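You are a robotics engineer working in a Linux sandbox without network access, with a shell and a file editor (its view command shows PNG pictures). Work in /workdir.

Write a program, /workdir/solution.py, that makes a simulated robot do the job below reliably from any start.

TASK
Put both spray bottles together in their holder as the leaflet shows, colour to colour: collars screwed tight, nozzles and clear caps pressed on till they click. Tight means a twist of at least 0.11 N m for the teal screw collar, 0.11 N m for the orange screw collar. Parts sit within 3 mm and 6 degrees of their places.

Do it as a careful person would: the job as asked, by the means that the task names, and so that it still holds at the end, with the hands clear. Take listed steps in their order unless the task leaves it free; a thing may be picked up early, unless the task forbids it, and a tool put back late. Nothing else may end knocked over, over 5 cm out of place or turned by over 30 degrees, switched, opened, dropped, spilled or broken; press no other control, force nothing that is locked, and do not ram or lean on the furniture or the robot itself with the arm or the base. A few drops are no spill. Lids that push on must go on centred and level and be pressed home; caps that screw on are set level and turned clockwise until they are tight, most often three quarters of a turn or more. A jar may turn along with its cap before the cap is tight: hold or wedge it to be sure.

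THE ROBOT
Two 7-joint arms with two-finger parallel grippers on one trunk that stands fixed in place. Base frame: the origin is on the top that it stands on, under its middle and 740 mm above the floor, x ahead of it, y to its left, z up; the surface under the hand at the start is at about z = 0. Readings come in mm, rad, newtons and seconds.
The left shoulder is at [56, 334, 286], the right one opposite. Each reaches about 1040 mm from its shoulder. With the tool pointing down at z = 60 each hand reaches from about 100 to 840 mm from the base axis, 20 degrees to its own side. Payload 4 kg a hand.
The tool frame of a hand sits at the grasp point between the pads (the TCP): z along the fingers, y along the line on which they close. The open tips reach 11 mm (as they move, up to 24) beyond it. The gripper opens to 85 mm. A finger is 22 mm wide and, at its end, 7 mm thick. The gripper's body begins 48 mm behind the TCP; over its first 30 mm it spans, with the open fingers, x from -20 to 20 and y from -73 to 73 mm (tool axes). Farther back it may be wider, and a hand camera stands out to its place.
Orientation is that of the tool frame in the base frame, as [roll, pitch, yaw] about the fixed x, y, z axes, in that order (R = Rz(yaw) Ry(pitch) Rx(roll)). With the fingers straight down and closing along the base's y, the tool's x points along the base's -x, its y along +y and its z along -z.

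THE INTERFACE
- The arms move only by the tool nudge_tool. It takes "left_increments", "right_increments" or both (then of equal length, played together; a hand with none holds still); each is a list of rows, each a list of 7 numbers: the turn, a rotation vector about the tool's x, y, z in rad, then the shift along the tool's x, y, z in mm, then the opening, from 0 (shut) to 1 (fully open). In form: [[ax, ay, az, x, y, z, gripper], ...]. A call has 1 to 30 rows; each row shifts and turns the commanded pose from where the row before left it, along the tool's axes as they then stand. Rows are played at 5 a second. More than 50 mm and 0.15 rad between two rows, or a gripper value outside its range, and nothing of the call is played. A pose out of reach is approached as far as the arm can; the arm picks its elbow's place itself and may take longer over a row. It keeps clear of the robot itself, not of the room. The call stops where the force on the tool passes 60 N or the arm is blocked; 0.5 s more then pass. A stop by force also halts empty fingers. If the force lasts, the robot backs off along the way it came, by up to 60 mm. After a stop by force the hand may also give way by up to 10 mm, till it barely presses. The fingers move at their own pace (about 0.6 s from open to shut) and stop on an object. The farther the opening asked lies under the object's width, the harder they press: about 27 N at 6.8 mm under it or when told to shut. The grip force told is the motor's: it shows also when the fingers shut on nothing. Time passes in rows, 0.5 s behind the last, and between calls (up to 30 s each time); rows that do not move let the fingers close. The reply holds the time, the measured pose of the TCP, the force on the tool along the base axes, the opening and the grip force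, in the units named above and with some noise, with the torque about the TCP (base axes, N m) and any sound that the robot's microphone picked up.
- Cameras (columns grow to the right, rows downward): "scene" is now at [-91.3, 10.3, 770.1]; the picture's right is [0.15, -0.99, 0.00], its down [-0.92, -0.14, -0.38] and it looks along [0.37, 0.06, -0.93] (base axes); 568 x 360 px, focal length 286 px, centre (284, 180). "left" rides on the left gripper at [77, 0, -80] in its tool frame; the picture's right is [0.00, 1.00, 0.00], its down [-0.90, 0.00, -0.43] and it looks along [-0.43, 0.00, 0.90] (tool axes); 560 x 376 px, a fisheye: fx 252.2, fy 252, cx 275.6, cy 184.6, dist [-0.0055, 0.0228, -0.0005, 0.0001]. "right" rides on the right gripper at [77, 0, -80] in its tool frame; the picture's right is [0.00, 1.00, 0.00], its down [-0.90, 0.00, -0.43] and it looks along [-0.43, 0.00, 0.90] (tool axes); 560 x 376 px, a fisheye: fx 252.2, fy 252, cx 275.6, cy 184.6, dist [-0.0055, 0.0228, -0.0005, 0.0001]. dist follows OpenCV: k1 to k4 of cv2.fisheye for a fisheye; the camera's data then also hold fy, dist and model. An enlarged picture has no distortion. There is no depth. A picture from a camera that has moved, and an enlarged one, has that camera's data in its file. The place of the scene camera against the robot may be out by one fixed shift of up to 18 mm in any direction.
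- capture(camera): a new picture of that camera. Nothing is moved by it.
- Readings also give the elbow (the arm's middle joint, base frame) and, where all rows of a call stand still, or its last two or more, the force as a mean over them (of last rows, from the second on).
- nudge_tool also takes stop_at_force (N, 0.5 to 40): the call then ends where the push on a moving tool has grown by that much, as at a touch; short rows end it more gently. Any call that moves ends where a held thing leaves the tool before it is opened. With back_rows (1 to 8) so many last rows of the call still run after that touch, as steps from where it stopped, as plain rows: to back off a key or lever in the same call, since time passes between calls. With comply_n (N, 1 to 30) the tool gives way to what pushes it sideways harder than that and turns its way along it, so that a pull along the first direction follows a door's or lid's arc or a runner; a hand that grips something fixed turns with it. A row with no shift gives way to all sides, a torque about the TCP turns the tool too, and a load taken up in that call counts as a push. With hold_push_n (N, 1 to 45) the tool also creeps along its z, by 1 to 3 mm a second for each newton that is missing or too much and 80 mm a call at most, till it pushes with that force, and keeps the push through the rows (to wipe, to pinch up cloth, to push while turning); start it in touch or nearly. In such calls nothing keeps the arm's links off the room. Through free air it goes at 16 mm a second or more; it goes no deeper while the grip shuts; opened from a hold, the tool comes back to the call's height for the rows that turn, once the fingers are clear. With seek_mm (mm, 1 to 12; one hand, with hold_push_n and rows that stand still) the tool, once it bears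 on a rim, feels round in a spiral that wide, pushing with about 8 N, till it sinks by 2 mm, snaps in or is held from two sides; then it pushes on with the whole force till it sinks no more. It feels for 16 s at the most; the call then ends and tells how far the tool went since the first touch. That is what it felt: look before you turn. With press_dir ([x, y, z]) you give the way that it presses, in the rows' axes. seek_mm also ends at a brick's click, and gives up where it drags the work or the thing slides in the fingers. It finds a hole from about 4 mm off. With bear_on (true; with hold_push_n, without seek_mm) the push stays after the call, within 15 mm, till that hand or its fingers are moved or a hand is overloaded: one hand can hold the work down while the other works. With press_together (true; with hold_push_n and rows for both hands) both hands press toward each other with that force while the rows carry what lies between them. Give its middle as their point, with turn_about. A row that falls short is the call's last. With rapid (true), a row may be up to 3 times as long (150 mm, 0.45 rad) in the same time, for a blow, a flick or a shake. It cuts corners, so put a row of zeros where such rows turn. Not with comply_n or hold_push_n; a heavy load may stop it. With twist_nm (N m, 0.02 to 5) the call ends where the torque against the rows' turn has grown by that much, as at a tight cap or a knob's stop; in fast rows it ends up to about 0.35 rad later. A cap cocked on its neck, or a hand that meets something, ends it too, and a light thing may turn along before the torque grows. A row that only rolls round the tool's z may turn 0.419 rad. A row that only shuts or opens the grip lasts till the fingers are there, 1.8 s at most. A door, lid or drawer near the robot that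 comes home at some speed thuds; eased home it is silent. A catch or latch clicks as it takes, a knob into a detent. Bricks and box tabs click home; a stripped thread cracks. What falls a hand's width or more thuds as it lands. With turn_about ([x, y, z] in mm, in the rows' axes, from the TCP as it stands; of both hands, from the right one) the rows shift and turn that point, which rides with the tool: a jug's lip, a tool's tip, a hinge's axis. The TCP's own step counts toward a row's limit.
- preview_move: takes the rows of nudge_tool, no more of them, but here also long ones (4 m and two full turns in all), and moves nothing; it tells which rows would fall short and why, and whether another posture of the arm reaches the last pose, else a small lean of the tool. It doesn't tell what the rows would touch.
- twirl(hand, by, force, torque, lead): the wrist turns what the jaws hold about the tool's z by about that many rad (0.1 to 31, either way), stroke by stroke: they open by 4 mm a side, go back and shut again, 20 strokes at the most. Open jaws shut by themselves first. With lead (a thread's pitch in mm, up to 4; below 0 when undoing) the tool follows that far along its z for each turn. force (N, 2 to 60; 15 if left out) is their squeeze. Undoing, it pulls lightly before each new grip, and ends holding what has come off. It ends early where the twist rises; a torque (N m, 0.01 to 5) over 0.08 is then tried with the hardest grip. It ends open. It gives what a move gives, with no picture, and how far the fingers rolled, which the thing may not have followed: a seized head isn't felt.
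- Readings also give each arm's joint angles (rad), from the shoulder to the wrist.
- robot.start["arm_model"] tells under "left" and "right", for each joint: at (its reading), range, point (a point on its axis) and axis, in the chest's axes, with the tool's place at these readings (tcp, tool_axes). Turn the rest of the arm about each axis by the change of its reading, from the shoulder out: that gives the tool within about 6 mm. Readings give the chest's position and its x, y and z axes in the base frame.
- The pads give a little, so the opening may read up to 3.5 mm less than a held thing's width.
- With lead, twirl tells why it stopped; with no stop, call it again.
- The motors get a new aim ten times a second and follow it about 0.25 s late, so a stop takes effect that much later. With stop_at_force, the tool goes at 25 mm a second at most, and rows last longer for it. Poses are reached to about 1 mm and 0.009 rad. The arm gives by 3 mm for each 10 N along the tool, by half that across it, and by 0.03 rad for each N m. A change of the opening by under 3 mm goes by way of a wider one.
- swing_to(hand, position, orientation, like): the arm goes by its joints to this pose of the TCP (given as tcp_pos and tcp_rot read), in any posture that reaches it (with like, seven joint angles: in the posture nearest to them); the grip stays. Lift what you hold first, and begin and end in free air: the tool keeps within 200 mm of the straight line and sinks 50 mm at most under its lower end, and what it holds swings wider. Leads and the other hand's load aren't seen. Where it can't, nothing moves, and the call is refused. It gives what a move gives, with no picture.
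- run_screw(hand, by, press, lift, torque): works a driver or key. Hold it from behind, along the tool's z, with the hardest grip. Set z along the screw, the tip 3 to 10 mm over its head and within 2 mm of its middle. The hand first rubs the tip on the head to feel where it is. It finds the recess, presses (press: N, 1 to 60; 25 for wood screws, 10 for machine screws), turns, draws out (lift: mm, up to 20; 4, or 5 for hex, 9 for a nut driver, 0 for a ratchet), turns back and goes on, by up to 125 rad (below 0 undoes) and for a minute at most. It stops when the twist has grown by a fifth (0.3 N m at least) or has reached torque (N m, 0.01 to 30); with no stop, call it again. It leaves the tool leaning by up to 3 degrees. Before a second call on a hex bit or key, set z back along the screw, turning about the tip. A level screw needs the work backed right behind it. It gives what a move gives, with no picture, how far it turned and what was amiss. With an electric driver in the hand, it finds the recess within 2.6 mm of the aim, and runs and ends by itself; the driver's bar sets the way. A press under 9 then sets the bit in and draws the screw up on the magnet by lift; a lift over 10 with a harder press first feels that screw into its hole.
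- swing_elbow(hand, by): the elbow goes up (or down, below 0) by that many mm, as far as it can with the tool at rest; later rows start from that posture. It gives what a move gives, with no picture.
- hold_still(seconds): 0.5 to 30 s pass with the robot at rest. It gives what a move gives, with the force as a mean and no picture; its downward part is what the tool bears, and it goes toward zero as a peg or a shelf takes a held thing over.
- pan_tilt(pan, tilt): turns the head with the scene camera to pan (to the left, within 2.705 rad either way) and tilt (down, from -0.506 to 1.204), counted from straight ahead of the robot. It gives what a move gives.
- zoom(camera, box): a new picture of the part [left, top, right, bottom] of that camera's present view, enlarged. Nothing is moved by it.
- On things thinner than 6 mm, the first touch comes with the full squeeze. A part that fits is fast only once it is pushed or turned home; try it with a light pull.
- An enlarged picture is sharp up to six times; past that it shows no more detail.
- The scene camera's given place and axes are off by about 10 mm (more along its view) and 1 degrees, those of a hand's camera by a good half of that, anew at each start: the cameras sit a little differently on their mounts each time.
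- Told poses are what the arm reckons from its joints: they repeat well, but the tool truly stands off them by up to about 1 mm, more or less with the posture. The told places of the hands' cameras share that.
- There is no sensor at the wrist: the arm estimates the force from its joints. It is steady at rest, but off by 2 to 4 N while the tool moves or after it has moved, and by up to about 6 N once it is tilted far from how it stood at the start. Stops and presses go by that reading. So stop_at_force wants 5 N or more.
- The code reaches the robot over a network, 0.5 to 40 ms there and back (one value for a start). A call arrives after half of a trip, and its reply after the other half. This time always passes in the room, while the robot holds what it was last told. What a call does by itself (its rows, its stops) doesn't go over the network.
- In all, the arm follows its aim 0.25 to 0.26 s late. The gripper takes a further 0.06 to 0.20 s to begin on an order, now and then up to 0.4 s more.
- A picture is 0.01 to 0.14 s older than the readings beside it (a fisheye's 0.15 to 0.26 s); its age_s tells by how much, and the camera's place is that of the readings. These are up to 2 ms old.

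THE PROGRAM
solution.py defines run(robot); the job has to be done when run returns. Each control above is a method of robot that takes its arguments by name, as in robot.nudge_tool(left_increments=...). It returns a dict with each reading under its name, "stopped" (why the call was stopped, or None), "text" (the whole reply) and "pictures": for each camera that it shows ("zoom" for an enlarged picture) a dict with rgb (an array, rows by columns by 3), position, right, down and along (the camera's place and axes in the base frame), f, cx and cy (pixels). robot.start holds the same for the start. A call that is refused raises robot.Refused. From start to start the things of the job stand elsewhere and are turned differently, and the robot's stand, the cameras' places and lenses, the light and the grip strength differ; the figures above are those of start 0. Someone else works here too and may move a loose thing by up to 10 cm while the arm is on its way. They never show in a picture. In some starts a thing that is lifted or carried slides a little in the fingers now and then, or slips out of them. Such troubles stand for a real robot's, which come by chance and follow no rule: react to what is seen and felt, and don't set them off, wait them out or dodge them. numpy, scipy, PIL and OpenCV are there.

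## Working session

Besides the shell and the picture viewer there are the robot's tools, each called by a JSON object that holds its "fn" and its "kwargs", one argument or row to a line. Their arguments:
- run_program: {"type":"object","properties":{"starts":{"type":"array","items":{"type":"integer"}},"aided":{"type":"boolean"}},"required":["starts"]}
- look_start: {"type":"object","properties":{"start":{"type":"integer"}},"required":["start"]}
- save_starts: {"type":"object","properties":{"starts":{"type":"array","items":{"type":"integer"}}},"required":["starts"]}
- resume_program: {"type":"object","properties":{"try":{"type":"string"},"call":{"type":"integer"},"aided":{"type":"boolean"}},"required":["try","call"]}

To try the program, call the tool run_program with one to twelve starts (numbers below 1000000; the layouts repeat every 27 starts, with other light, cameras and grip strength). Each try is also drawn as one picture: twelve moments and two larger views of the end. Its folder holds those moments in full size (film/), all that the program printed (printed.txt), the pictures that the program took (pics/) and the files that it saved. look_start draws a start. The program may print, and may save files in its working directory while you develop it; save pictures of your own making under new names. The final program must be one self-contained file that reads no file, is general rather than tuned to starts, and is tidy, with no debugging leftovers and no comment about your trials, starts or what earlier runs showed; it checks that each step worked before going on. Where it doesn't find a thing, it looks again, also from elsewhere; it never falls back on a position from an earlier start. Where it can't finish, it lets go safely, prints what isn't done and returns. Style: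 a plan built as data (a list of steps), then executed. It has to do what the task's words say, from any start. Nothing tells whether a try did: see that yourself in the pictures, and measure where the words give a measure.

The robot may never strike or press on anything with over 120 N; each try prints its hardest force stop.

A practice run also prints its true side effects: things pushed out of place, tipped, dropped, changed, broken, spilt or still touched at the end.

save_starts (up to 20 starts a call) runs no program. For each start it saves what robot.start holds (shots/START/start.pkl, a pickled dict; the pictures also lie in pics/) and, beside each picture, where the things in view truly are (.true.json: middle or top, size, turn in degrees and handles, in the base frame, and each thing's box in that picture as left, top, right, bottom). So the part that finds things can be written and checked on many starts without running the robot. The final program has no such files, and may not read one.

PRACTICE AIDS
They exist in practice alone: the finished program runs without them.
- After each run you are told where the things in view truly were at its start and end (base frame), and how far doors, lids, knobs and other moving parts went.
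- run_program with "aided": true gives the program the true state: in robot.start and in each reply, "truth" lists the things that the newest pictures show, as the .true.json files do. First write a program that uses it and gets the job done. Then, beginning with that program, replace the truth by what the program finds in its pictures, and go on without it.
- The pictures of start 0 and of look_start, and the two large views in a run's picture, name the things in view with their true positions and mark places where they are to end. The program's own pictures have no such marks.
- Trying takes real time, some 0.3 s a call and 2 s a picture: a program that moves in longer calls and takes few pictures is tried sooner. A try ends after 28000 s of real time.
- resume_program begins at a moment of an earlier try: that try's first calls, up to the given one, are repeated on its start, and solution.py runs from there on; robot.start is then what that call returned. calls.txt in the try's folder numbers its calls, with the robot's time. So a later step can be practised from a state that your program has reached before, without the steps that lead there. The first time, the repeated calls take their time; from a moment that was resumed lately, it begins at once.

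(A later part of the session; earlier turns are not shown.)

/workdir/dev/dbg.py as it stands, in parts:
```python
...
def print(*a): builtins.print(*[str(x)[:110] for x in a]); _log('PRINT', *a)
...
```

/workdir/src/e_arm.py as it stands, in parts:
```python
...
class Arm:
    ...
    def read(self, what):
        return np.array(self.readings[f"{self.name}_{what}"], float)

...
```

```bash
cd /workdir && cat src/d_scene.py src/e_arm.py
```

```text
# ---------------------------------------------------------------- the work place

BOARD_TOP, TOWEL_TOP, HOLDER_TOP, STAND_TOP = 9.0, 20.0, 37.0, 101.0
CLEAR_HEIGHT = 180.0


@dataclass(eq=False)
class Thing:
    """A part and its pose. One that sits on a stand or on a bottle shows only above the height perch."""
    kind: Kind
    pose: Pose
    merit: float = 1.0
    perch: float = 0.0
    stack: str = ""

    def shows(self, points):
        return points[:, 2] > self.perch - 0.5 if self.perch else np.ones(len(points), bool)


class Frame:
    """Axes set by the holder's two rings: ahead, across to the left, and up."""

    def __init__(self, rings):
        across = unit(rings[0] - rings[1])
        across = across * np.sign(across[1])
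        self.axes = np.array([np.cross(across, UP), across, UP]).T
        self.origin = rings.mean(0) * [1, 1, 0]

    def point(self, ahead, across, z):
        return self.origin + self.axes @ [ahead, across, z]

    def measure(self, points):
        return np.moveaxis((points - self.origin) @ self.axes, -1, 0)


class Scene:
    """The board with its pump stands, the holder, and what has been seen on and round them."""

    def __init__(self, rings):
        self.board = self.holder = Frame(rings)
        self.rings = dict(zip(COLOURS, rings))
        self.stands = [self.board.point(75, side * 250, STAND_TOP) for side in (1, -1)]
        self.loose = [Thing(PUMPS, PUMP.standing(stand, STAND_TOP - FLANGE), 1, STAND_TOP) for stand in self.stands]
        self.built, self.shunned = [], []

    def place_holder(self, rings):
        """Notes where the holder is now; what stands in it has gone along."""
        for colour, ring in zip(COLOURS, rings):
            for thing in self.built:
                if thing.stack == colour:
                    thing.pose.middle += ring - self.rings[colour]
            self.rings[colour] = ring
        self.holder = Frame(rings)

    def ground(self, points, margin=0.0):
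        """The height of the table, the board or the holder under these points, or within margin of them."""
        level = 0.0
        for frame, middle, deep, wide, top in ((self.board, 75, 155, 360, BOARD_TOP), (self.holder, 0, 43, 96, 19),
                                               (self.holder, 0, 33, 86, HOLDER_TOP)):
            ahead, across, _ = frame.measure(points)
            level = np.where((np.abs(ahead - middle) < deep + margin) & (np.abs(across) < wide + margin), top, level)
        return level

    def from_wall(self, points):
        return self.board.measure(points)[1] + 620

    def within(self, points):
        """Which points are in front of the leaflet, off the wall and away from the robot's own columns."""
        ahead, across, z = self.board.measure(points)
        free = (self.from_wall(points) > 30) & ((ahead < 240 + 0.2 * z) | (np.abs(across) > 330) | (z > 290))
        for column, radius in (((60, 330), 50), ((60, -330), 50), ((0, 0), 62)):
            free &= gap(points, column) > radius
        return free

    def room(self, points, margin, but=()):
        """How high the lowest of these points stays over whatever is under it or within margin of that."""
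        ahead, across, _ = self.board.measure(points)
        over_towel = (np.abs(ahead - 16) < 101 + margin) & (np.abs(across - 512) < 125 + margin)
        level = np.maximum(self.ground(points, margin), over_towel * TOWEL_TOP)
        for stand in self.stands:
            distance = gap(points, stand) - margin
            level = np.maximum(level, np.where(distance < 10, STAND_TOP, np.where(distance < 17, 16, 0)))
        for thing in self.loose + self.built:
            if thing in but:
                continue
            shape, pose = thing.kind.shape, thing.pose
            lean = np.linalg.norm(pose.axis[:2])
            way = heading(np.degrees(np.arctan2(pose.axis[1], pose.axis[0])))
            along, aside = np.abs((points - pose.middle) @ np.array([way, [-way[1], way[0], 0]]).T).T
            beyond = np.maximum(along - shape.height / 2 * lean, 0) / (shape.radius * abs(pose.axis[2]) + margin + 0.01)
            under = np.hypot(beyond, aside / (shape.radius + margin)) < 1
            level = np.maximum(level, under * (pose.middle[2] + shape.drop(-pose.axis)))
        return (points[:, 2] - level).min()

    def in_sight(self, thing, eye):
        """Whether nothing stands between a part and an eye."""
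        line = thing.pose.middle + unit(eye - thing.pose.middle) * np.arange(8, 120, 3)[:, None]
        return thing.perch > 0 or self.room(line, 3, [thing]) > 0

    def open_places(self):
        """Places on the board, those with the most space round them first."""
        places = np.array([self.board.point(ahead, across, BOARD_TOP)
                           for ahead in range(-30, 151, 20) for across in range(-210, 211, 20)])
        edge = [self.holder.point(ahead, across, 0) for ahead in (-40, 40) for across in range(-90, 91, 30)]
        space = [gap(places, point) for point in edge + self.shunned] + [gap(places, stand) - 35 for stand in self.stands]
        space += [gap(places, thing.pose.middle) - thing.kind.shape.height / 2 for thing in self.loose]
        space = np.min(space, axis=0) * (self.ground(places) == BOARD_TOP)
        return places[np.argsort(-np.minimum(space, 75) + 0.05 * gap(places, self.board.origin))][:(space > 30).sum()]

    def pump_astray(self):
        return sum(thing.kind is PUMPS for thing in self.loose + self.built) < len(self.stands)

    def scan(self, view):
        """Notes the loose parts that a picture shows. Bigger parts come first and claim their pixels."""
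        claimed = np.zeros(view.rgb.shape[:2], bool)
        known = [(RING, Pose(ring, UP)) for ring in self.rings.values()]
        known += [(PUMP_TOP, PUMP_TOP.standing(stand, STAND_TOP)) for stand in self.stands]
        for shape, pose in known + [(thing.kind.shape, thing.pose) for thing in self.built]:
            claimed |= view.cover(shape, pose, 2)
        found = []
        for kind in KINDS:
            for pixel in spots(view, kind)[:12] if kind is not FALLEN_PUMPS or self.pump_astray() else []:
                column, row = pixel.astype(int)
                point = view.on_level(pixel, 15)
                if claimed[row, column] or point[0] < 0 or not self.within(point):
                    continue
                pose = lies(kind, view, pixel, self.ground)[0]
                merit = pose.score * contrast(kind, pose, view)
                if merit > 0.2 and pose.score > 0.4:
                    found.append(Thing(kind, pose, merit))
                    claimed |= view.cover(kind.shape, pose, 1)
        for thing in found:
            self.note(thing)
        return found

    def scan_closely(self, view):
        """Scans a picture taken from near by, and drops the doubtful sightings that it does not bear out."""
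        self.loose = [thing for thing in self.loose
                      if thing.merit > 0.35 or not view.shows(view.project(thing.pose.middle), 40)]
        return self.scan(view)

    def note(self, thing):
        """Adds a loose part, in place of an earlier sighting of it."""
        self.forget(thing)
        self.loose.append(thing)

    def forget(self, thing):
        self.loose = [other for other in self.loose if other.kind is not thing.kind
                      or gap(other.pose.middle, thing.pose.middle) > 6 + thing.kind.shape.radius]


def find_rings(views):
    """The holder's two rings in pictures of the table, as (view, place) for each colour; None if they are not there."""
    found = {colour: [] for colour in COLOURS}
    for colour, candidates in found.items():
        for view in views:
            for pixel in spots(view, Kind("ring", RING, colour), 0.05)[:8]:
                ring = ring_edges(view, view.on_level(pixel, HOLDER_TOP), 26)[0]
                if ring.score > 0.45:
                    candidates.append((view, ring))
    pairs = [(a, b) for a in found["teal"] for b in found["orange"] if abs(gap(a[1].middle, b[1].middle) - 90) < 8]
    best = max(pairs, key=lambda pair: pair[0][1].score + pair[1][1].score, default=None)
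    return best and [(view, ring.middle) for view, ring in best]


def sight(view, k, place, reach):
    """One ring in one picture, as calibrate takes it; an empty list if it does not show."""
    ring, pixels, radii = ring_edges(view, place, reach)
    return [(view, k, pixels, radii)] if ring.score > 0.45 else []


# ---------------------------------------------------------------- the arms

UPPER_ARM, FOREARM, HAND_LENGTH = 421.0, 314.5, 309.5
FULL_OPENING = 85.0
ROLL = 0.22  # rad for each row; in a faster roll the elbow swings out to help the wrist
LENS = np.array([77.0, 0.0, -80.0])
LENS_AXES = np.array([[0, 1, 0], [-0.9024, 0, -0.4309], [-0.4309, 0, 0.9024]]).T
PARKING = {"left": (np.array([260.0, 560.0, 400.0]), 50), "right": (np.array([330.0, -350.0, 430.0]), 0)}


class Trouble(Exception):
    """Something did not go as it should; the step may be tried again."""


@lru_cache(maxsize=4096)
def tool_axes(yaw, pitch=0.0):
    """Fingers down, the camera toward the heading yaw; pitch swings the fingers toward the camera's side."""
    return Rotation.from_euler("ZXY", [yaw, 180, pitch], degrees=True).as_matrix()


def fingertips(opening):
    """How far the fingertips stand past the TCP."""
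    return np.interp(opening, [26, 34, 51, 70, 85], [24, 23, 20.7, 16, 10.8])


@lru_cache(maxsize=None)
def hand_points(opening=FULL_OPENING, shut=0.0):
    """Points on the hand and wrist, in the tool frame, for fingers that move between two openings."""
    points = [(x, side * (opening / 2 + y), fingertips(shut) - back)
              for back, thick in ((0, 8), (8, 14), (22, 19), (37, 24), (55, 28))
              for x, side, y in product((-11, 0, 11), (-1, 1), (0, thick / 2, thick))]
    knuckles, camera = ((-20, 20), (-73, 73), (-78, -48)), ((60, 94), (-15, 15), (-100, -66))
    plug, module = ((-53, -29), (-15, 15), (-110, -70)), ((32, 77), (-46, 46), (-160, -120))
    for box in (knuckles, camera, plug, module):
        points += product(*(np.linspace(low, high, int((high - low) / 18) + 2) for low, high in box))
    points += [heading(a) * (40 if z > -120 else 46) + UP * z for a in range(0, 360, 30) for z in range(-80, -330, -40)]
    return np.array(points)


class Arm:
    def __init__(self, robot, name, readings):
        self.robot, self.name, self.readings = robot, name, readings
        self.side = 1 if name == "left" else -1
        self.shoulder = np.array([60.0, 330.0 * self.side, 286.0])
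        self.mount = np.zeros(6)
        self.aim = self.place()
        self.opening = float(self.read("width"))
        self.load, self.load_width = None, 0.0
        self.parked = self.at_rest = False
        self.sounds = []

    def read(self, what):
        return np.array(self.readings[f"{self.name}_{what}"], float)

    def place(self):
        return self.read("tcp_pos"), Rotation.from_euler("xyz", self.read("tcp_rot")).as_matrix()

    def holds(self):
        return self.load is not None and abs(self.read("width") + 1 - self.load_width) < 4.5

    def load_pose(self):
        return self.load.pose.out_of(*self.place())

    def outward(self, point):
        """The heading from the shoulder to a point."""
        return np.degrees(np.arctan2(point[1] - self.shoulder[1], point[0] - self.shoulder[0]))

    def postures(self, position, axes):
        """The joint angles for this tool pose with the elbow up and no joint near its end, the straightest wrist first."""
        wrist = position - HAND_LENGTH * axes[:, 2] - self.shoulder
        span, pan = np.linalg.norm(wrist), np.arctan2(wrist[1], wrist[0])
        if not 258 < span < 715 or abs(pan) > 2.0:
            return []
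        bend = np.arccos((span ** 2 - UPPER_ARM ** 2 - FOREARM ** 2) / (2 * UPPER_ARM * FOREARM))
        lean = np.arccos(wrist[2] / span) - np.arcsin(FOREARM * np.sin(bend) / span)
        rest = (turn(UP * pan) @ turn([0, lean + bend, 0])).T @ axes * [-1, -1, 1]
        found = []
        for sign in (1, -1) if rest[0, 2] >= 0 else (-1, 1):
            roll = np.arctan2(sign * rest[1, 2], sign * rest[0, 2])
            nod = sign * np.arccos(np.clip(rest[2, 2], -1, 1))
            spin = np.arctan2(sign * rest[2, 1], -sign * rest[2, 0])
            if abs(roll) < 2.2 and abs(nod) < 1.9 and abs(spin) < 2.7:
                found.append(np.array([-self.side * pan, lean, 0, bend, self.side * roll, nod, self.side * spin]))
        return found

    def posture(self, position, axes, onward):
        """Joint angles for this tool pose from which the hand can go straight to the position onward, or None."""
        ends = self.postures(onward, axes)
        return next((joints for joints in self.postures(position, axes)
                     if any(np.abs(joints - end).max() < 1.2 for end in ends)), None)

    def tool_at(self, joints):
        """Where the tool is at these joint angles."""
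        model = self.readings["arm_model"][self.name]
        position, axes = np.array(model["tcp"]), np.array(model["tool_axes"]).T
        for point, axis, change in reversed(list(zip(model["point"], model["axis"], joints - model["at"]))):
            turned = turn(np.array(axis) * change)
            position, axes = point + turned @ (position - point), turned @ axes
        return position + self.readings["chest position"], axes

    def elbow(self, joints):
        return self.shoulder + turn(-self.side * joints[0] * UP) @ turn([0, joints[1], 0]) @ UP * UPPER_ARM

    def lifted(self, position, axes, load=None):
        """The place straight over this one where the hand and its load are clear of all that stands on the board."""
        lowest = (hand_points() @ axes[2]).min()
        if load:
            lowest = min(lowest, load.pose.middle @ axes[2] - load.kind.shape.drop(axes @ load.pose.axis))
        return np.r_[position[:2], CLEAR_HEIGHT - lowest]

    def reaches(self, scene, position, axes, load=None):
        """Whether the hand can come down to this pose, clear of the room and of the other, parked arm."""
        points = position + hand_points() @ axes.T
        other = PARKING["right" if self.side > 0 else "left"][0]
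        if not (scene.within(points).all() and gap(points, other).min() > 135
                and gap(points, self.shoulder * [1, -1, 1]).min() > 170):
            return False
        above = self.lifted(position, axes, load)
        postures = self.posture(position, axes, above), self.posture(above, axes, position)
        return all(joints is not None and scene.from_wall(self.elbow(joints)) > 125 for joints in postures)

    def call(self, control, **arguments):
        reply = getattr(self.robot, control)(**arguments)
        self.readings.update(reply)
        self.sounds += [line for line in reply["text"].splitlines() if line.startswith("heard") and "thud" not in line]
        self.parked = self.at_rest = False
        return reply

    def arrive(self, reply, position, axes, may_stop=False):
        short = reply["stopped"] or "out of reach" in reply["text"]
        self.aim = self.place() if short else (position, axes)
        if self.load and not self.holds():
            raise Trouble(f"the {self.load.kind.name} has left the fingers")
        if short and not (may_stop and reply["stopped"]):
            raise Trouble(f"the {self.name} arm fell short ({reply['stopped'] or 'out of reach'})")
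        return bool(short)

    def dip(self, joints):
        """How far the hand or its load would sink under the clear height on a swing to these joint angles."""
        way = [self.tool_at(between) for between in np.linspace(self.read("joint angles"), joints, 15)]
        return max(self.lifted(position, axes, self.load)[2] - position[2] for position, axes in way)

    def swing_through(self, position, axes, joints, legs):
        """Goes by the joints in so many legs; tells whether the arm found the way."""
        for left in range(legs, 0, -1):
            like = joints + (self.read("joint angles") - joints) * (left - 1) / left
            place, turned = self.tool_at(like) if left > 1 else (position, axes)
            try:
                reply = self.call("swing_to", hand=self.name, position=place.tolist(), like=like.tolist(),
                                  orientation=Rotation.from_matrix(turned).as_euler("xyz").tolist())
            except self.robot.Refused:
                return False
            self.arrive(reply, place, turned)
        return True

    def swing(self, position, axes, onward=None):
        """Goes by the joints, as high up as that needs; failing that, by way of a point above with the fingers down."""
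        for turned, over in product((axes, tool_axes(self.outward(position))), (0, 40, 80, 120, 170)):
            place = position + UP * over
            joints = self.posture(place, turned, place if onward is None or turned is not axes else onward)
            if joints is None:
                continue
            if self.dip(joints) > 12:
                self.rise(UP * over)
            if self.dip(joints) <= 12 and any(self.swing_through(place, turned, joints, legs) for legs in (1, 4)):
                if over or turned is not axes:
                    self.move(position, axes)
                return
        raise Trouble(f"the {self.name} arm has no way there")

    def move(self, position=None, axes=None, step=30.0, rest=0, **feel):
        """Goes in a straight line, then rests for so many rows. With a way to feel, tells whether that stopped it."""
        start, first = self.aim
        position = start if position is None else position
        axes = first if axes is None else axes
        spin = Rotation.from_matrix(first.T @ axes).as_rotvec()
        shift = position - start
        only_rolls = np.abs(np.r_[shift, spin[:2]]).max() < 1e-6
        count = int(max(np.linalg.norm(shift) / step, np.linalg.norm(spin) / (ROLL if only_rolls else 0.14))) + 1
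        rows = [[*spin / count, *(first @ turn(spin * k / count)).T @ shift / count] for k in range(count)]
        return self.play(rows + [[0] * 6] * rest, position, axes, **feel)

    def shift(self, by, **how):
        return self.move(self.aim[0] + by, **how)

    def play(self, rows, position, axes, **feel):
        rows = [[float(value) for value in (*row, np.clip(self.opening / FULL_OPENING, 0, 1))] for row in rows]
        for k in range(0, len(rows), 30):
            reply = self.call("nudge_tool", **{f"{self.name}_increments": rows[k:k + 30]}, **feel)
            if self.arrive(reply, position, axes, may_stop=bool(feel)):
                return True
        return False

    def steer(self, position, axes=None):
        """Goes to a pose and makes up for a miss that is more than the slack in the joints."""
        self.move(position, axes)
        self.settle()
        axes, reached = self.aim[1], self.place()
        if np.linalg.norm(reached[0] - position) > 1 or np.abs(reached[1] - axes).max() > 0.015:
            self.aim = reached
            self.move(position, axes)
            self.settle()

    def settle(self):
        if not self.at_rest:
            self.move(rest=1)
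            self.at_rest = True

    def press(self, force, depth):
        """Creeps ahead, by about depth at the most, till it pushes with that force; tells whether a click was heard."""
        heard = len(self.sounds)
        self.play([[0] * 6] * min(int(4 * depth / force) + 8, 30), *self.aim, hold_push_n=force)
        self.aim = self.place()[0], self.aim[1]
        return len(self.sounds) > heard

    def grip(self, opening):
        self.opening = opening
        self.play([[0] * 6], *self.aim)

    def let_go(self, spare=12.0):
        width, self.load = self.read("width"), None
        self.grip(float(width + spare))

    def rise(self, aside=0.0):
        above = self.lifted(*self.aim, self.load) + aside
        if above[2] > self.aim[0][2] + 1:
            self.move(above)

    def park(self):
        if not self.parked:
            position, yaw = PARKING[self.name]
            self.rise()
            self.swing(position, tool_axes(yaw))
            self.parked = True

    def look(self, point, half):
        """An enlarged picture that reaches half mm round a point."""
        self.settle()
        position, axes = self.place()
        seen = (axes @ LENS_AXES).T @ (point - position - axes @ LENS)
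        pixel = np.array([275.6, 184.6]) + 252 * unit(seen[:2]) * np.arccos(unit(seen)[2])
        reach = 252 * np.arctan(half / np.linalg.norm(seen))
        pixel = np.clip(pixel, reach, np.array([560, 376]) - reach)
        box = np.r_[pixel - reach, pixel + reach].clip(0, [560, 376, 560, 376])
        return View(self.robot.zoom(camera=self.name, box=box.tolist())["pictures"]["zoom"], self.mount)
```

```bash
cd /workdir && cat src/f_grasp.py src/b_shapes.py; cat dev/dbg.py; cat lg.sh; cat dev/sub.py; cat dev/mkres.py
```

```text
# ---------------------------------------------------------------- choosing grasps

PITCHES = (0, 10, -10, 20, -20, 25, -25, 30, -30, 38, -38, 45, -45, 52, -52)
SET_DOWN, TO_LIE = 50.0, 150.0


@dataclass
class Grasp:
    arm: Arm
    position: np.ndarray
    axes: np.ndarray
    opening: float
    width: float
    cost: float


def lean(held):
    """The pitch of the tool at which a held part is upright."""
    return np.degrees(np.arctan2(held.axis[0], -held.axis[2]))


def fit_to_mount(load):
    """Whether a part that is held like this can go straight onto the stack."""
    return angle(load.pose.axis, -UP) < 7


def ways_down(load, width):
    """How the hand can set a part down, best first, as (cost, pitch, the TCP's height over the ground).

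    It is best left upright, else lying, and must neither fall far nor topple."""
    shape, held = load.kind.shape, load.pose
    hand = hand_points(width + 12, width)
    steady = 0 if shape is PUMP else 0.35 * np.degrees(np.arctan2(2 * shape.radius, shape.height))
    level = [round(lean(held) + quarter) for quarter in (-180, -90, 0, 90, 180)]
    ways = []
    for pitch in [pitch for pitch in level if abs(pitch) < 60] + list(range(-60, 61, 6)):
        axes = tool_axes(0, pitch)
        tilt = angle(axes @ held.axis, UP)
        quarters = round(tilt / 90)
        off = abs(tilt - 90 * quarters)
        if off < (18 if quarters == 1 else steady):
            touching = shape.drop(axes @ held.axis) - axes[2] @ held.middle
            fall = max(1.5 - (hand @ axes[2]).min() - touching, 0)
            if fall < (6.5 if shape.height < 50 else 1):
                ways.append((TO_LIE * quarters + 3 * fall + off + 0.1 * abs(pitch), pitch, touching + fall))
    return sorted(ways)


def approaches(thing):
    """The ways in which the tool may be turned to grip a part, as (cost, axes, width, heights on the part to aim at)."""
    kind, pose = thing.kind, thing.pose
    along_band = np.linspace(kind.band[0] + 3, kind.band[1] + 1, 5)
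    if abs(pose.axis[2]) > 0.5:
        frame = upright(pose.axis * np.sign(pose.axis[2]))
        heights = [kind.tips + 11] if pose.axis[2] > 0 else along_band - 4
        return [(0.6 * abs(pitch), frame @ tool_axes(yaw, pitch), kind.width, heights)
                for yaw in range(0, 360, 15) for pitch in PITCHES]
    yaw = np.degrees(np.arctan2(pose.axis[1], pose.axis[0]))
    heights = (72, 77, 82) if kind is FALLEN_PUMPS else along_band
    ways = [(0.3 * abs(pitch), tool_axes(yaw + flip, pitch), kind.width, heights)
            for flip in (0, 180) for pitch in PITCHES]
    if kind is FALLEN_PUMPS:  # its thin tube may be taken askew, since the closing fingers swing it straight
        ways += [(TO_LIE + abs(skew) + 0.3 * abs(pitch), tool_axes(yaw + flip + skew, pitch), TUBE, (42, 28, 14))
                 for flip, skew, pitch in product((0, 180), (0, 17, -17, 34, -34), PITCHES[:11])]
    if kind.shape.height < 50:
        ways += [(20 + 0.3 * abs(pitch), tool_axes(yaw + flip, pitch), kind.shape.height, [kind.shape.height / 2])
                 for flip in (90, 270) for pitch in PITCHES[:9]]
    return ways


def between_pads(kind, held, width):
    """How many mm of the part's flank, or of its end past the middle, the pads get hold of. They must miss a flange."""
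    def on_pads(points, spare=0):
        back = fingertips(width) - points[:, 2]
        return ((np.abs(points[:, 0]) < 10 + spare) & (back > -spare) & (back < 37)).sum()

    def on_axis(heights):
        return held.middle + held.axis * (np.array(heights)[:, None] - kind.shape.height / 2)

    if abs(held.axis[1]) > 0.7:
        return 0.5 * on_pads(held.middle + UP * np.arange(-2, 8, 0.5)[:, None])
    if kind is FALLEN_PUMPS and on_pads(on_axis([FLANGE]) + np.outer(range(-8, 9), np.cross(held.axis, [0, 1, 0])), 3):
        return 0
    return 0.5 * on_pads(on_axis(np.arange(*kind.band, 0.5) + 0.25))


def choose_grasp(scene, arms, thing, failed=()):
    """The grasp with which a part gets onto the stack soonest and with the most room; None if there is none."""
    kind, pose = thing.kind, thing.pose
    options = []
    for arm, (cost, axes, width, heights) in product(arms, approaches(thing)):
        cost += 0.04 * angle(axes[:, 0], heading(arm.outward(pose.middle))) + 0.02 * gap(pose.middle, arm.shoulder)
        cost += 5 * arm.parked + 40 * sum(angle(axes[:, 0], tried[:, 0]) < 20 for tried in failed)
        options.append((cost, arm, axes, width, heights))
    best = None
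    for least, arm, axes, width, heights in sorted(options, key=lambda option: option[0]):
        direct = fit_to_mount(Thing(kind, Pose(pose.middle, axes.T @ pose.axis)))
        least += 0 if direct else SET_DOWN
        for height, aside in product(heights, (0, 4, -4, 8, -8)):
            if best and least + 2 * abs(aside) >= best.cost:
                continue
            aimed = pose.middle + pose.axis * (height - kind.shape.height / 2) + axes @ [aside, 0, 11 - fingertips(width)]
            if not arm.reaches(scene, aimed + 5 * UP, axes):
                continue
            for spare, margin, narrow in ((17, 8, 0), (12, 4, 10), (7, 1.5, 25)):
                hand = aimed + hand_points(width + spare, width) @ axes.T
                position = aimed + UP * max(1.5 - scene.room(hand, margin, [thing]), 0)
                load = Thing(kind, pose.into(position, axes))
                hold = between_pads(kind, load.pose, width)
                if hold < 5.5 or width == TUBE and spare < 3 + 25 * abs(load.pose.axis[1]):
                    continue
                ways = [(0,)] if direct or width > TUBE and choose_stand(scene, arm, load) else ways_down(load, width)
                cost = least + 2 * abs(aside) + narrow + 4 * max(9 - hold, 0) + (ways[0][0] if ways else np.inf)
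                cost += direct * 2 * (position - aimed)[2]
                cost += 60 * (not scene.in_sight(thing, position + axes @ LENS + 25 * UP))
                if cost < (best.cost if best else np.inf):
                    best = Grasp(arm, position, axes, width + spare, width, cost)
    return best


def choose_stand(scene, arm, load):
    """A free stand for a held pump: the tool's position and axes, and the pump in it. None if there is no such."""
    if load.kind.shape is not PUMP or abs(lean(load.pose)) > 68:
        return None
    taken = scene.shunned + [thing.pose.middle for thing in scene.loose if thing.perch]
    for stand, rel in product(scene.stands, sorted(range(-180, 180, 20), key=abs)):
        thing = Thing(PUMPS, PUMP.standing(stand, STAND_TOP - FLANGE), 2.0, STAND_TOP)
        axes = tool_axes(arm.outward(stand) + rel, round(lean(load.pose)))
        position = thing.pose.middle - axes @ load.pose.middle
        short = max(1.5 - scene.room(position + hand_points(30, load.kind.width) @ axes.T, 10), 0)
        if all(gap(stand, place) > 20 for place in taken) and short < 42 and arm.reaches(scene, position, axes, load):
            return position + UP * short, axes, thing
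    return None


def choose_resting_place(scene, arms, arm):
    """Where to set a held part down so that it can be gripped better: the tool's position and axes, and the part."""
    shape = arm.load.kind.shape
    hand = hand_points(arm.load_width + 14, arm.load_width)
    places = scene.open_places()
    for cost, pitch, height in ways_down(arm.load, arm.load_width)[:4]:
        best, tried = None, 0
        for place, rel in product(places[:40:2], (0, 45, -45, 90, -90, 135, -135, 180)):
            axes = tool_axes(arm.outward(place) + rel, pitch)
            position = place + UP * height - axes @ arm.load.pose.middle * [1, 1, 0]
            if not arm.reaches(scene, position, axes, arm.load) or scene.room(position + hand @ axes.T, 10) < 1.4:
                continue
            axis = axes @ arm.load.pose.axis
            axis = np.sign(axis[2]) * UP if abs(axis[2]) > 0.7 else unit(axis * [1, 1, 0])
            thing = Thing(arm.load.kind, Pose(place + UP * shape.drop(axis), axis), 2.0)
            if scene.room(thing.pose.middle + np.outer([-0.5, 0, 0.5], axis * [1, 1, 0]) * shape.height, 25) < 0:
                continue
            after = choose_grasp(scene, arms, thing)
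            tried += 1
            if after and (not best or after.cost < best[0]):
                best = after.cost, position, axes, thing
            if best and (best[0] < max(cost, TO_LIE) or tried > 6):
                return best[1:]
        if best:
            return best[1:]
    raise Trouble(f"there is no room to set the {arm.load.kind.name} down")


# ---------------------------------------------------------------- the parts

COLOURS = ("teal", "orange")


class Shape:
    """A solid of revolution: its section and its sharp rims, as (radius, height over the foot)."""

    def __init__(self, section, rims, clear=False):
        self.section = np.array(section, float)
        self.radius, self.height = self.section.max(0)
        self.rims = np.array(rims, float)
        self.clear = clear
        self.spacing = (self.radius + self.height / 4) / 14
        solid = np.zeros((int(self.height * 10) + 20, int(self.radius * 10) + 10), np.uint8)
        cv2.fillPoly(solid, [np.round(self.section * 10 + [0, 10]).astype(np.int32)], 1)
        self.solid = cv2.erode(solid, np.ones((5, 5), np.uint8)) > 0

    def drop(self, axis):
        """How far its lowest point lies under its middle."""
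        flat = np.sqrt(max(1 - axis[2] ** 2, 0))
        return (self.section[:, 0] * flat - (self.section[:, 1] - self.height / 2) * axis[2]).max()

    def standing(self, place, z):
        """Its pose when it stands upright at that place with its foot at height z."""
        return Pose(np.array([place[0], place[1], z + self.height / 2]), UP)

    def hidden(self, points, eye):
        """Which points the solid itself hides from the eye (both in its own axes)."""
        steps = 0.5 + np.linspace(0, 1, 40) ** 2 * np.hypot(self.height, 2 * self.radius)
        along = points[:, None] + unit(eye - points)[:, None] * steps[:, None]
        rows = np.clip(along[..., 2] * 10 + 10.5, 0, self.solid.shape[0] - 1).astype(int)
        columns = np.minimum(np.hypot(along[..., 0], along[..., 1]) * 10 + 0.5, self.solid.shape[1] - 1)
        return self.solid[rows, columns.astype(int)].any(1)

    def edges(self, pose, eye):
        """Points on the rims and on the outline that the eye sees, and the edges' directions there."""
        foot = pose.middle - pose.axis * self.height / 2
        high = (eye - foot) @ pose.axis
        out = eye - foot - high * pose.axis + 1e-6
        wide = np.linalg.norm(out)
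        axes = np.array([out / wide, np.cross(pose.axis, out / wide), pose.axis])
        sides = np.diff(self.section, axis=0)
        points, ways = [], []
        for k, (r, z) in enumerate(np.r_[self.rims, self.section[1:-1]]):
            a = np.linspace(0, 2 * np.pi, max(12, int(2 * np.pi * r / self.spacing)), endpoint=False)
            if k >= len(self.rims):  # a soft corner shows only where it is the outline
                if r == 0 or (self.rims == (r, z)).all(1).any():
                    continue
                facing = [dz * (wide * np.cos(a) - r) > dr * (high - z) for dr, dz in sides[k - len(self.rims):][:2]]
                a = a[facing[0] != facing[1]]
            points.append(np.c_[r * np.cos(a), r * np.sin(a), np.full_like(a, z)])
            ways.append(np.c_[-np.sin(a), np.cos(a), np.zeros_like(a)])
        for k, ((r, z), (dr, dz)) in enumerate(zip(self.section, sides)):
            cosine = (r + dr / dz * (high - z)) / wide if dz > 0 else 1
            if abs(cosine) < 0.98:
                sine = np.sqrt(1 - cosine ** 2)
                count = int(np.ceil(dz * max(wide / np.hypot(wide, high), 0.3) / self.spacing))
                for outward in np.array([[cosine, sine, 0], [cosine, -sine, 0]]):
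                    way = outward * dr + UP * dz
                    points.append(outward * r + UP * z + way * (np.arange(count)[:, None] + 0.5) / count)
                    ways.append(np.tile(unit(way), (count, 1)))
        points, ways = np.concatenate(points), np.concatenate(ways)
        seen = np.ones(len(points), bool) if self.clear else ~self.hidden(points, np.array([wide, 0, high]))
        return foot + points[seen] @ axes, ways[seen] @ axes


BOTTLE = Shape([(0, 0), (15.5, 0), (17, 1.3), (17, 76), (15.8, 81.8), (12.5, 85), (9.2, 86), (9.2, 98), (6.8, 98),
                (6.8, 84), (0, 84)], [(17.1, 35), (17.1, 62.5), (9.2, 98), (6.8, 98)])
PUMP = Shape([(0, 0), (1.25, 0), (1.25, 55), (4.75, 63), (4.75, 88), (9, 88), (9, 90), (6, 90), (6, 101),
              (5.2, 102), (1.9, 102), (1.9, 110), (0, 110)], [(6, 101), (1.9, 110)])
FLANGE, TUBE = 88.0, 2.5
PUMP_TOP = Shape([(0, 0), (9, 0), (9, 2), (6, 2), (6, 13), (5.2, 14), (1.9, 14), (1.9, 22), (0, 22)],
                 [(6, 13), (1.9, 22)])
COLLAR = Shape([(10, 0), (13.8, 0), (13.9, 15), (12.8, 16), (9.4, 16), (9.4, 22), (6.7, 22), (6.7, 14), (10, 14)],
               [(10, 0), (13.9, 15), (9.4, 22), (6.7, 22)])
NOZZLE = Shape([(2.9, 0), (7.4, 0), (7.4, 12), (6.5, 13), (0, 13), (0, 7), (2.9, 7)],
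               [(2.9, 0), (7.4, 0), (7.4, 12), (6.5, 13)])
SPRAY_HEAD = Shape([(0, 0), (13.8, 0), (13.9, 15), (12.8, 16), (9.4, 16), (9.4, 22), (6, 22), (6, 26.5), (7.4, 26.5),
                    (7.4, 38.5), (6.5, 39.5), (0, 39.5)], [(13.9, 15), (9.4, 22), (7.4, 38.5), (6.5, 39.5)])
CAP = Shape([(0, 26.7), (9.8, 26.7), (9.8, 0), (12.4, 0), (12.4, 27.6), (11, 30), (0, 30)],
            [(9.8, 0), (12.4, 0), (11, 30)], clear=True)
RING = Shape([(19.35, 0), (26, 0)], [(19.35, 0), (26, 0)], clear=True)


@dataclass(frozen=True)
class Kind:
    """A sort of part. It is gripped where it is so wide, within band; from above, the fingertips go down to tips."""
    name: str
    shape: Shape
    tint: str
    width: float = 0.0
    band: tuple = (0, 0)
    tips: float = 0.0


BOTTLES = {colour: Kind(f"{colour} bottle", BOTTLE, colour, 34, (30, 76), 56) for colour in COLOURS}
COLLARS = {colour: Kind(f"{colour} collar", COLLAR, colour, 27.8, (0, 15), 2.5) for colour in COLOURS}
CAPS = Kind("cap", CAP, "pale", 24.8, (0, 27), 11)
NOZZLES = Kind("nozzle", NOZZLE, "dark", 14.8, (0, 12), 2.5)
PUMPS = Kind("pump", PUMP, "pale", 12, (90, 101), 92)
FALLEN_PUMPS = Kind("pump", PUMP, "pale", 9.5, (3, 82))
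KINDS = [*BOTTLES.values(), *COLLARS.values(), FALLEN_PUMPS, CAPS, NOZZLES]



# ======== development logging (not part of the final program)
import sys, builtins, time, pickle, traceback, os
np.set_printoptions(precision=2, suppress=True, linewidth=200)
_LOG = open('log.txt', 'w'); _S = {'t': 0, 'n': 0, 'truth': {}, 'pic': 0, 'real': time.time(), 'looks': []}
def _log(*a): builtins.print('%6.1f #%d' % (_S['t'], _S['n']), *a, file=_LOG, flush=True)
def print(*a): builtins.print(*[str(x)[:110] for x in a]); _log('PRINT', *a)
def _f(x):
    if isinstance(x, Pose): return 'Pose(%s t%.1f h%.0f s%.2f)' % (x.middle, x.tilt, np.degrees(np.arctan2(x.axis[1], x.axis[0])), x.score)
    if isinstance(x, Thing): return '%s %s m%.2f' % (x.kind.name, _f(x.pose), x.merit)
    if isinstance(x, Arm): return x.name
    if isinstance(x, Kind): return x.name
    if isinstance(x, Top): return 'Top%.1f' % (x.foot + x.shape.height / 2)
    if isinstance(x, Grasp): return 'Grasp(%s %s x%s z%s o%.0f c%.0f)' % (x.arm.name, x.position, x.axes[:, 0], x.axes[:, 2], x.opening, x.cost)
    if isinstance(x, (Seat, Job, Scene, View, Shape)): return ''
    if isinstance(x, (list, tuple)): return '[' + ' '.join(_f(y) for y in x) + ']'
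    return str(x).replace('\n', '')
def _tr(name):
    w = name.split()[-1]
    return ' '.join('T(%s t%s)' % (t['centre'], t.get('tilt')) for t in _S['last'] if w in t['name'] and 'holder' not in t['name'] and 'leaflet' not in t['name'])
def _wrap(owner, name, show=lambda a, r: _f(r), before=None):
    f = owner[name] if isinstance(owner, dict) else getattr(owner, name)
    def g(*a, **k):
        b = before(a) if before else ''
        r = f(*a, **k); _log(name, b, show(a, r)); return r
    if isinstance(owner, dict): owner[name] = g
    else: setattr(owner, name, g)
_wrap(Job, 'inspect', lambda a, r: _f(r) + ' ' + _tr(a[1].kind.name), lambda a: _f(a[1]) + ' ->')
_wrap(Job, 'look_at_stack', lambda a, r: ' '.join(map(_f, a[1:4])) + ' ' + _f(r) + ' ' + ' '.join(_tr(n) for n in ('bottle', 'tube', 'collar', 'nozzle', 'cap')))
_wrap(Job, 'look_at_load', lambda a, r: _f(a[1].load.pose) + ' world ' + _f(a[1].load_pose()) + _tr(a[1].load.kind.name.replace('pump', 'tube')), lambda a: _f(a[1].load.pose) + ' ->')
_wrap(Job, 'press_on'); _wrap(Job, 'lower_in'); _wrap(Job, 'push_on'); _wrap(Job, 'tune', lambda a, r: _f([a[1].mount, r]))
_wrap(Job, 'survey', lambda a, r: _f(a[0].scene.loose)); _wrap(Job, 'get_ready', lambda a, r: _f(a[0].scene.loose))
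_wrap(globals(), 'choose_grasp'); _wrap(globals(), 'choose_resting_place', lambda a, r: _f([r[0], r[1][:, 2], r[2]]))
_fit = fit
def fit(shape, guess, views, play, *a, **k):
    r = _fit(shape, guess, views, play, *a, **k)
    if traceback.extract_stack(limit=2)[0].name in ('pick', 'steady'): _log('lastlook', _f(r), 'shift', r.middle - guess.middle)
    return r
_pin = Job.pinpoint
def _pinpoint(shape, guess, views, shows, *a, **k):
    r = _pin(shape, guess, views, shows, *a, **k)
    fr = sys._getframe(3)
    if False:
        top = fr.f_locals['seat'].result
        q = _pin(top.shape, top.shape.standing(guess.middle, top.foot), views, lambda p: p[:, 2] > top.perch - .5, (0, 3, 7), (2, 2, 3, .05, .05, .05))
        _log('absent', _f(top), _f(q))
    return r
Job.pinpoint = staticmethod(_pinpoint)
_cal = calibrate
def calibrate(*a):
    r = _cal(*a); _log('calibrate', len(a[0]), r[0][:3], r[0][3:] * 1000, 'miss %.2f' % r[2]); return r
_attempt = attempt
def attempt(job, text, action, tries=8):
    _log('=== STEP', text, 'real %.0f' % (time.time() - _S['real']))
    if os.environ.get('X') is None and job.scene: pickle.dump((text, job.head_mount, [a.mount for a in job.arms], np.array(list(job.scene.rings.values())), [(t.kind.name, t.pose.middle, t.pose.axis, t.merit, t.perch) for t in job.scene.loose], [(t.kind.name, t.pose.middle, t.pose.axis, t.merit, t.perch, t.stack) for t in job.scene.built]), open('state_%d.pkl' % _S['n'], 'wb'))
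    return _attempt(job, text, action, tries)
class _Robot:
    def __init__(s, robot): s.r = robot; s.start = robot.start; s.Refused = robot.Refused
    def __getattr__(s, name):
        def f(**k):
            _S['n'] += 1
            try: r = getattr(s.r, name)(**k)
            except s.Refused as e: _S['n'] -= 1; _log('REFUSED', name, k.get('hand'), np.array(k.get('position', [0])), np.array(k.get('like', [0])), str(e)[:80]); raise
            _S['t'] = r.get('time_s', _S['t']); _S['last'] = r.get('truth', [])
            for t in _S['last']:
                seen = _S['truth'].setdefault(t['name'], []); c = np.array(t['centre'])
                if c[2] < 60 and all(np.linalg.norm(c - o) > 4 for o in seen):
                    if _S['n'] > 12: _log('NEWPOS', t['name'], c, t.get('tilt'), t.get('yaw'))
                    seen.append(c)
            extra = [l[:200] for l in r['text'].split('\n') if l and not l.startswith(('hardest press', 'stops so far', 'time_s', 'left_', 'right_', 'chest', 'head pan', 'left joints', 'right joints'))]
            h = k.get('hand') or ('left' if 'left_increments' in k else 'right')
            if name == 'zoom':
                z = r['pictures']['zoom']; _S['looks'].append((_S['n'], k['camera'], {q: v for q, v in z.items() if q != 'rgb'}))
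            if name in ('nudge_tool', 'swing_to'):
                print_e = open('elbow.txt', 'a'); builtins.print(_S['n'], name[:5], h, np.array(r[h + '_tcp_pos']), np.array(r[h + '_tcp_rot']), 'E', np.array(r[h + '_elbow']), 'J', np.array(r[h + '_joint angles']), file=print_e); print_e.close()
                rows = k.get(h + '_increments', [[0]]); key = (h, 'w')
                if extra or len(k) > 1 and name == 'nudge_tool' or (len(rows) == 1 and name == 'nudge_tool' and _S.get(key) != rows[0][-1]):
                    _log('  ', h, np.array(r[h + '_tcp_pos']), 'F', r[h + '_wrist_force'], 'w', r[h + '_width'], 'g', r[h + '_grip_force'], {q: v for q, v in k.items() if 'incr' not in q and name == 'nudge_tool'} or '', extra or '')
                if name == 'nudge_tool': _S[key] = rows[0][-1]
            return r
        return f
_run = run
def run(robot):
    try: _run(_Robot(robot))
    finally:
        _log('END real %.0f' % (time.time() - _S['real'])); pickle.dump(_S['looks'], open('looks.pkl', 'wb'))
#!/bin/bash
# compact log: lg.sh RUN from to
sed -E 's/ ?T\(\[[^)]*\)//g; s/Pose//g; s/ +/ /g; s/\[ /[/g; s/ \]/]/g; s/the force on the tool changed by as much as was asked.*/FORCE/; s/stop_at_force/saf/' /workdir/runs/$1/log.txt | sed -n "${2:-1},${3:-9999}p" | cut -c1-${4:-190}
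def sub(f, a, b):
    s=open(f).read(); assert s.count(a)==1,(f,a,s.count(a)); open(f,'w').write(s.replace(a,b))
def between(f, a, z, b):
    s=open(f).read(); assert s.count(a)==1,(f,a,s.count(a)); i=s.index(a); j=s.index(z,i+1); open(f,'w').write(s[:i]+b+s[j:])
A,B,C,D,E,F,G=['/workdir/src/'+n+'.py' for n in 'a_head b_shapes c_vision d_scene e_arm f_grasp g_job'.split()]
# mkres.py RUN CALL [dev files]: builds a solution that goes on from the step that began at that call
import sys,pickle,subprocess,numpy as np
run,n=sys.argv[1:3]; st=pickle.load(open(f'/workdir/runs/{run}/state_{n}.pkl','rb'))
def L(x):
    if isinstance(x,np.ndarray): return x.tolist()
    if isinstance(x,(list,tuple)): return [L(y) for y in x]
    if isinstance(x,np.generic): return x.item()
    return x
open('/workdir/tmp/res.py','w').write('''
_ST = %r
_Job_init = Job.__init__
def _init(job, robot):
    _Job_init(job, robot); _S['n'] = %s
    K = {k.name: k for k in KINDS + [PUMPS]}
    job.head_mount = np.array(_ST[1])
    for a, m in zip(job.arms, _ST[2]): a.mount = np.array(m)
    job.scene = Scene(np.array(_ST[3]))
    job.scene.loose, job.scene.built = ([Thing(K[t[0]], Pose(np.array(t[1]), np.array(t[2])), *t[3:]) for t in l] for l in _ST[4:6])
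Job.__init__ = _init
Job.get_ready = lambda job: None
PLAN = PLAN[[s.text for s in PLAN].index(_ST[0]):]
''' % (L(st),n))
subprocess.run(['/workdir/build.sh','dev/dbg.py','tmp/res.py']+sys.argv[3:])
```

```bash
cd /workdir && ls runs | tail -20; grep -n "STEP screw" runs/035_start35/log.txt; awk '/STEP screw the teal/,/STEP set the orange/' runs/035_start35/log.txt | sed -E 's/ ?T\(\[[^)]*\)//g; s/Pose//g; s/ +/ /g; s/\[ /[/g; s/ \]/]/g' | cut -c1-260
```

```text
032_start40
032_start41
032_start44
032_start50
033_start38
034_start38
035_start33
035_start34
035_start35
035_start36
035_start39
035_start42
035_start43
035_start55
035_start56
035_start58
035_start64
035_start71
036_start33
037_start33
108: 466.2 #313 === STEP screw the teal collar tight real 828
148: 632.1 #421 === STEP screw the orange collar tight real 1203
 466.2 #313 === STEP screw the teal collar tight real 828
 476.2 #318 lastlook ([290.82 38.5 63.96] t0.0 h150 s0.36) shift [0.44 -1.37 -0.04]
 479.1 #319 left [298. 46.2 72.1] F [0.7, -0.7, -1.1] w 54.0 g 0.1 {'stop_at_force': 10} 
 480.8 #320 left [298. 46.2 72.1] F [0.8, -0.5, -1.1] w 33.6 g 24.3 
 488.7 #326 look_at_stack right teal Top120.0 ([291.65 37.83 119.61] t1.6 h-101 s0.71)
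 498.1 #331 right [291.5 38.1 129.1] F [-0.7, 1.5, -0.1] w 27.6 g 20.4 
 500.9 #332 right [291.8 38.5 128.2] F [-0.7, 0.5, 0.0] w 27.6 g 20.5 {'twist_nm': 0.16} ['stopped in row 10 (right hand): the torque grew by the amount asked; the commanded pose is now the measured one']
 501.9 #333 right [291.9 38.5 128.2] F [-0.3, 0.2, 0.3] w 36.7 g 0.1 
 508.3 #337 right [291.4 38.2 129.3] F [0.2, 1.0, 0.0] w 27.6 g 24.6 
 509.6 #338 right [291.5 38.3 129.] F [0.0, -0.6, 0.0] w 27.6 g 23.9 {'twist_nm': 0.16} ['stopped in row 3 (right hand): the torque grew by the amount asked; the commanded pose is now the measured one']
 511.1 #339 right [291.5 38.3 128.9] F [-0.3, -0.6, -0.2] w 36.5 g 0.1 
 514.9 #343 right [291.4 38. 129.5] F [-1.1, 2.2, 0.7] w 27.6 g 20.5 
 516.0 #344 right [291.2 38.2 129.2] F [0.0, 0.6, 0.3] w 27.6 g 20.9 {'twist_nm': 0.16} ['stopped in row 3 (right hand): the torque grew by the amount asked; the commanded pose is now the measured one']
 518.0 #346 right [291.3 38.4 129.4] F [0.0, 1.5, -0.5] w 36.7 g 0.0 
 522.2 #350 right [291.7 38. 128.8] F [-0.3, 1.9, 1.0] w 27.1 g 24.6 
 527.4 #351 right [291.6 38.3 126.6] F [-1.0, -0.8, 0.4] w 27.1 g 24.2 {'twist_nm': 0.16} 
 528.5 #352 right [291.7 38.3 126.5] F [-0.1, -0.3, 0.2] w 37.2 g 0.0 
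 537.4 #357 right [291.6 38.3 128.5] F [0.2, 1.0, 0.7] w 27.6 g 24.6 
 542.8 #358 right [291.2 38.6 126.6] F [-0.2, 1.2, -0.1] w 27.6 g 24.3 {'twist_nm': 0.16} ['stopped in row 17 (right hand): the torque grew by the amount asked; the commanded pose is now the measured one']
 543.9 #359 right [291.2 38.5 126.7] F [0.8, 0.9, 0.0] w 36.7 g 0.1 
 551.6 #364 right [291.1 38.2 129.1] F [-0.3, 0.5, 0.6] w 27.1 g 24.6 
 553.0 #365 right [291.1 38.2 128.8] F [-0.2, 1.0, 1.1] w 27.1 g 24.5 {'twist_nm': 0.16} ['stopped in row 4 (right hand): the torque grew by the amount asked; the commanded pose is now the measured one']
 554.4 #366 right [291.1 38.2 128.8] F [0.1, 0.7, 0.7] w 36.5 g 0.0 
 558.6 #370 right [291.4 38. 128.9] F [-0.7, 1.1, 0.1] w 27.6 g 20.8 
 561.7 #371 right [291.4 38. 128.1] F [0.5, 2.0, -0.6] w 27.6 g 20.7 {'twist_nm': 0.16} ['stopped in row 9 (right hand): the torque grew by the amount asked; the commanded pose is now the measured one']
 562.6 #372 right [291.3 37.9 128.] F [0.3, 1.0, -0.5] w 37.2 g 0.0 
 565.5 #375 left [298.3 45.5 72.1] F [0.5, -0.3, -1.3] w 54.5 g 0.2 
 578.8 #385 look_at_stack left teal Top112.5 ([291.66 38.49 113.24] t1.2 h-58 s0.66)
 578.8 #385 === STEP set the orange collar on the orange bottle real 1109
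```

```bash
cd /workdir && cat > dev/scr.py <<'E'
import sys,re,glob
for run in sys.argv[1:]:
  for d in sorted(glob.glob('/workdir/runs/'+run+'*')):
    try: L=open(d+'/log.txt').read().split('\n')
    except: continue
    on=False;out=''
    for l in L:
        if '=== STEP' in l:
            if on: print(d.split('/')[-1],out)
            on='screw the' in l; out=l.split('screw the ')[-1][:4]+' '
        elif on:
            if 'twist_nm' in l:
                m=re.search(r'stopped in row (\d+)',l); out+=(m.group(1) if m else 'F')+' '
            if 'look_at_stack' in l:
                m=re.search(r'Pose\(\[ *([-\d.]+) +([-\d.]+) +([-\d.]+) *\] t([\d.]+)',l); out+='<%s t%s> '%(m.group(3),m.group(4))
            if 'PRINT' in l: out+='PRINT '+l.split(':')[-1]+' '
            if 'heard' in l: out+='HEARD '
E
python3 dev/scr.py 032 035; ls runs/035_start35; cat runs/035_start35/printed.txt | head -40
```

```text
032_start27 teal <119.99 t1.0> 8 F 6 F 2 3 19 <113.01 t2.8> 
032_start27 oran <120.28 t0.9> F 21 21 13 <112.87 t2.8> 
032_start30 teal <119.15 t1.1> 10 F F 23 3 3 <111.53 t0.8> 
032_start30 oran <118.94 t1.3> F F F 8 3 3 <112.72 t1.5> 
032_start37 teal <120.16 t0.8> F F F 8 2 4 <112.6 t1.0> 
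032_start37 oran <119.86 t1.9> F F F 9 3 2 <113.04 t2.8> 
032_start38 teal <119.8 t0.6> F F F 9 2 3 <112.11 t3.4> 
032_start40 teal <119.8 t0.8> F 6 12 F 11 6 3 <111.78 t1.3> 
032_start40 oran <119.75 t0.3> F F F 9 3 3 <111.69 t0.7> 
032_start41 teal <119.86 t0.5> F F F 8 3 3 <112.28 t2.4> 
032_start41 oran <119.32 t0.4> F 23 F 6 4 3 <112.86 t1.8> 
032_start44 teal <120.07 t0.9> 23 8 4 7 5 F 13 10 3 <112.19 t0.6> 
032_start44 oran PRINT  the orange bottle is not in its ring PRINT  the orange bottle is not in its ring PRINT  the orange bottle is not in its ring <120.03 t0.9> 2 10 F F 12 7 6 <112.28 t0.8> 
032_start50 teal <120.75 t1.3> F 22 21 13 <111.62 t0.6> 
032_start50 oran <118.93 t1.6> F F F 8 3 3 <111.95 t1.6> 
035_start34 teal <119.31 t1.2> F F F 9 4 3 <112.57 t2.3> 
035_start34 oran <119.23 t0.7> 10 F F 8 14 2 <112.54 t1.4> 
035_start35 teal <119.61 t1.6> 10 3 3 F 17 4 9 <113.24 t1.2> 
035_start35 oran <119.57 t0.8> F F F 9 3 3 <112.37 t1.7> 
035_start36 teal <119.59 t1.3> F F 15 12 3 <113.96 t1.5> 
035_start36 oran <120.68 t0.9> F F 6 17 8 <112.54 t2.3> 
035_start39 teal <118.45 t2.1> F F F 8 3 3 <112.29 t0.7> 
035_start39 oran <120.36 t0.4> 3 7 F F F 2 3 3 <111.43 t1.1> 
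035_start42 teal <119.2 t1.9> F F F 8 3 3 <113. t1.7> 
035_start42 oran <119.87 t0.9> F 22 8 23 <112.19 t1.3> 
035_start43 teal <120.25 t1.0> F F F 9 3 3 <114.27 t0.6> PRINT  the teal collar is not down on its bottle <112.87 t1.6> 2 3 3 <113.05 t1.8> 
035_start43 oran <119.13 t1.4> F F F 9 3 3 <111.32 t0.2> 
035_start55 teal <119.76 t0.8> F F F 9 3 3 <111.58 t1.0> 
035_start55 oran <119.98 t1.0> F F F 8 3 4 <112.41 t2.5> 
035_start56 teal <119.78 t0.8> F F F 9 3 3 <112.79 t1.9> 
035_start56 oran <119.44 t0.7> F F F 10 3 3 <111.63 t0.6> 
035_start58 teal <120.05 t0.6> F 4 11 F 12 9 3 <112.47 t1.4> 
035_start58 oran <120.09 t0.5> F 9 F 10 13 3 <112.8 t3.6> 
035_start64 teal <120.05 t0.7> F F F 3 4 3 <112.25 t0.9> 
035_start64 oran <119.53 t0.4> F F F 9 3 3 <111.82 t0.8> 
035_start71 teal <119.93 t1.0> F 18 15 23 <111.76 t0.9> 
035_start71 oran <119.55 t0.8> F F F 9 3 3 <111.69 t0.8> 
calls.txt
elbow.txt
film
film.png
log.txt
looks.pkl
pics
printed.txt
solution.py
state_111.pkl
state_173.pkl
state_210.pkl
state_224.pkl
state_263.pkl
state_277.pkl
state_313.pkl
state_385.pkl
state_421.pkl
state_489.pkl
state_50.pkl
state_524.pkl
state_559.pkl
state_594.pkl
state_638.pkl
Both spray bottles are put together.
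```

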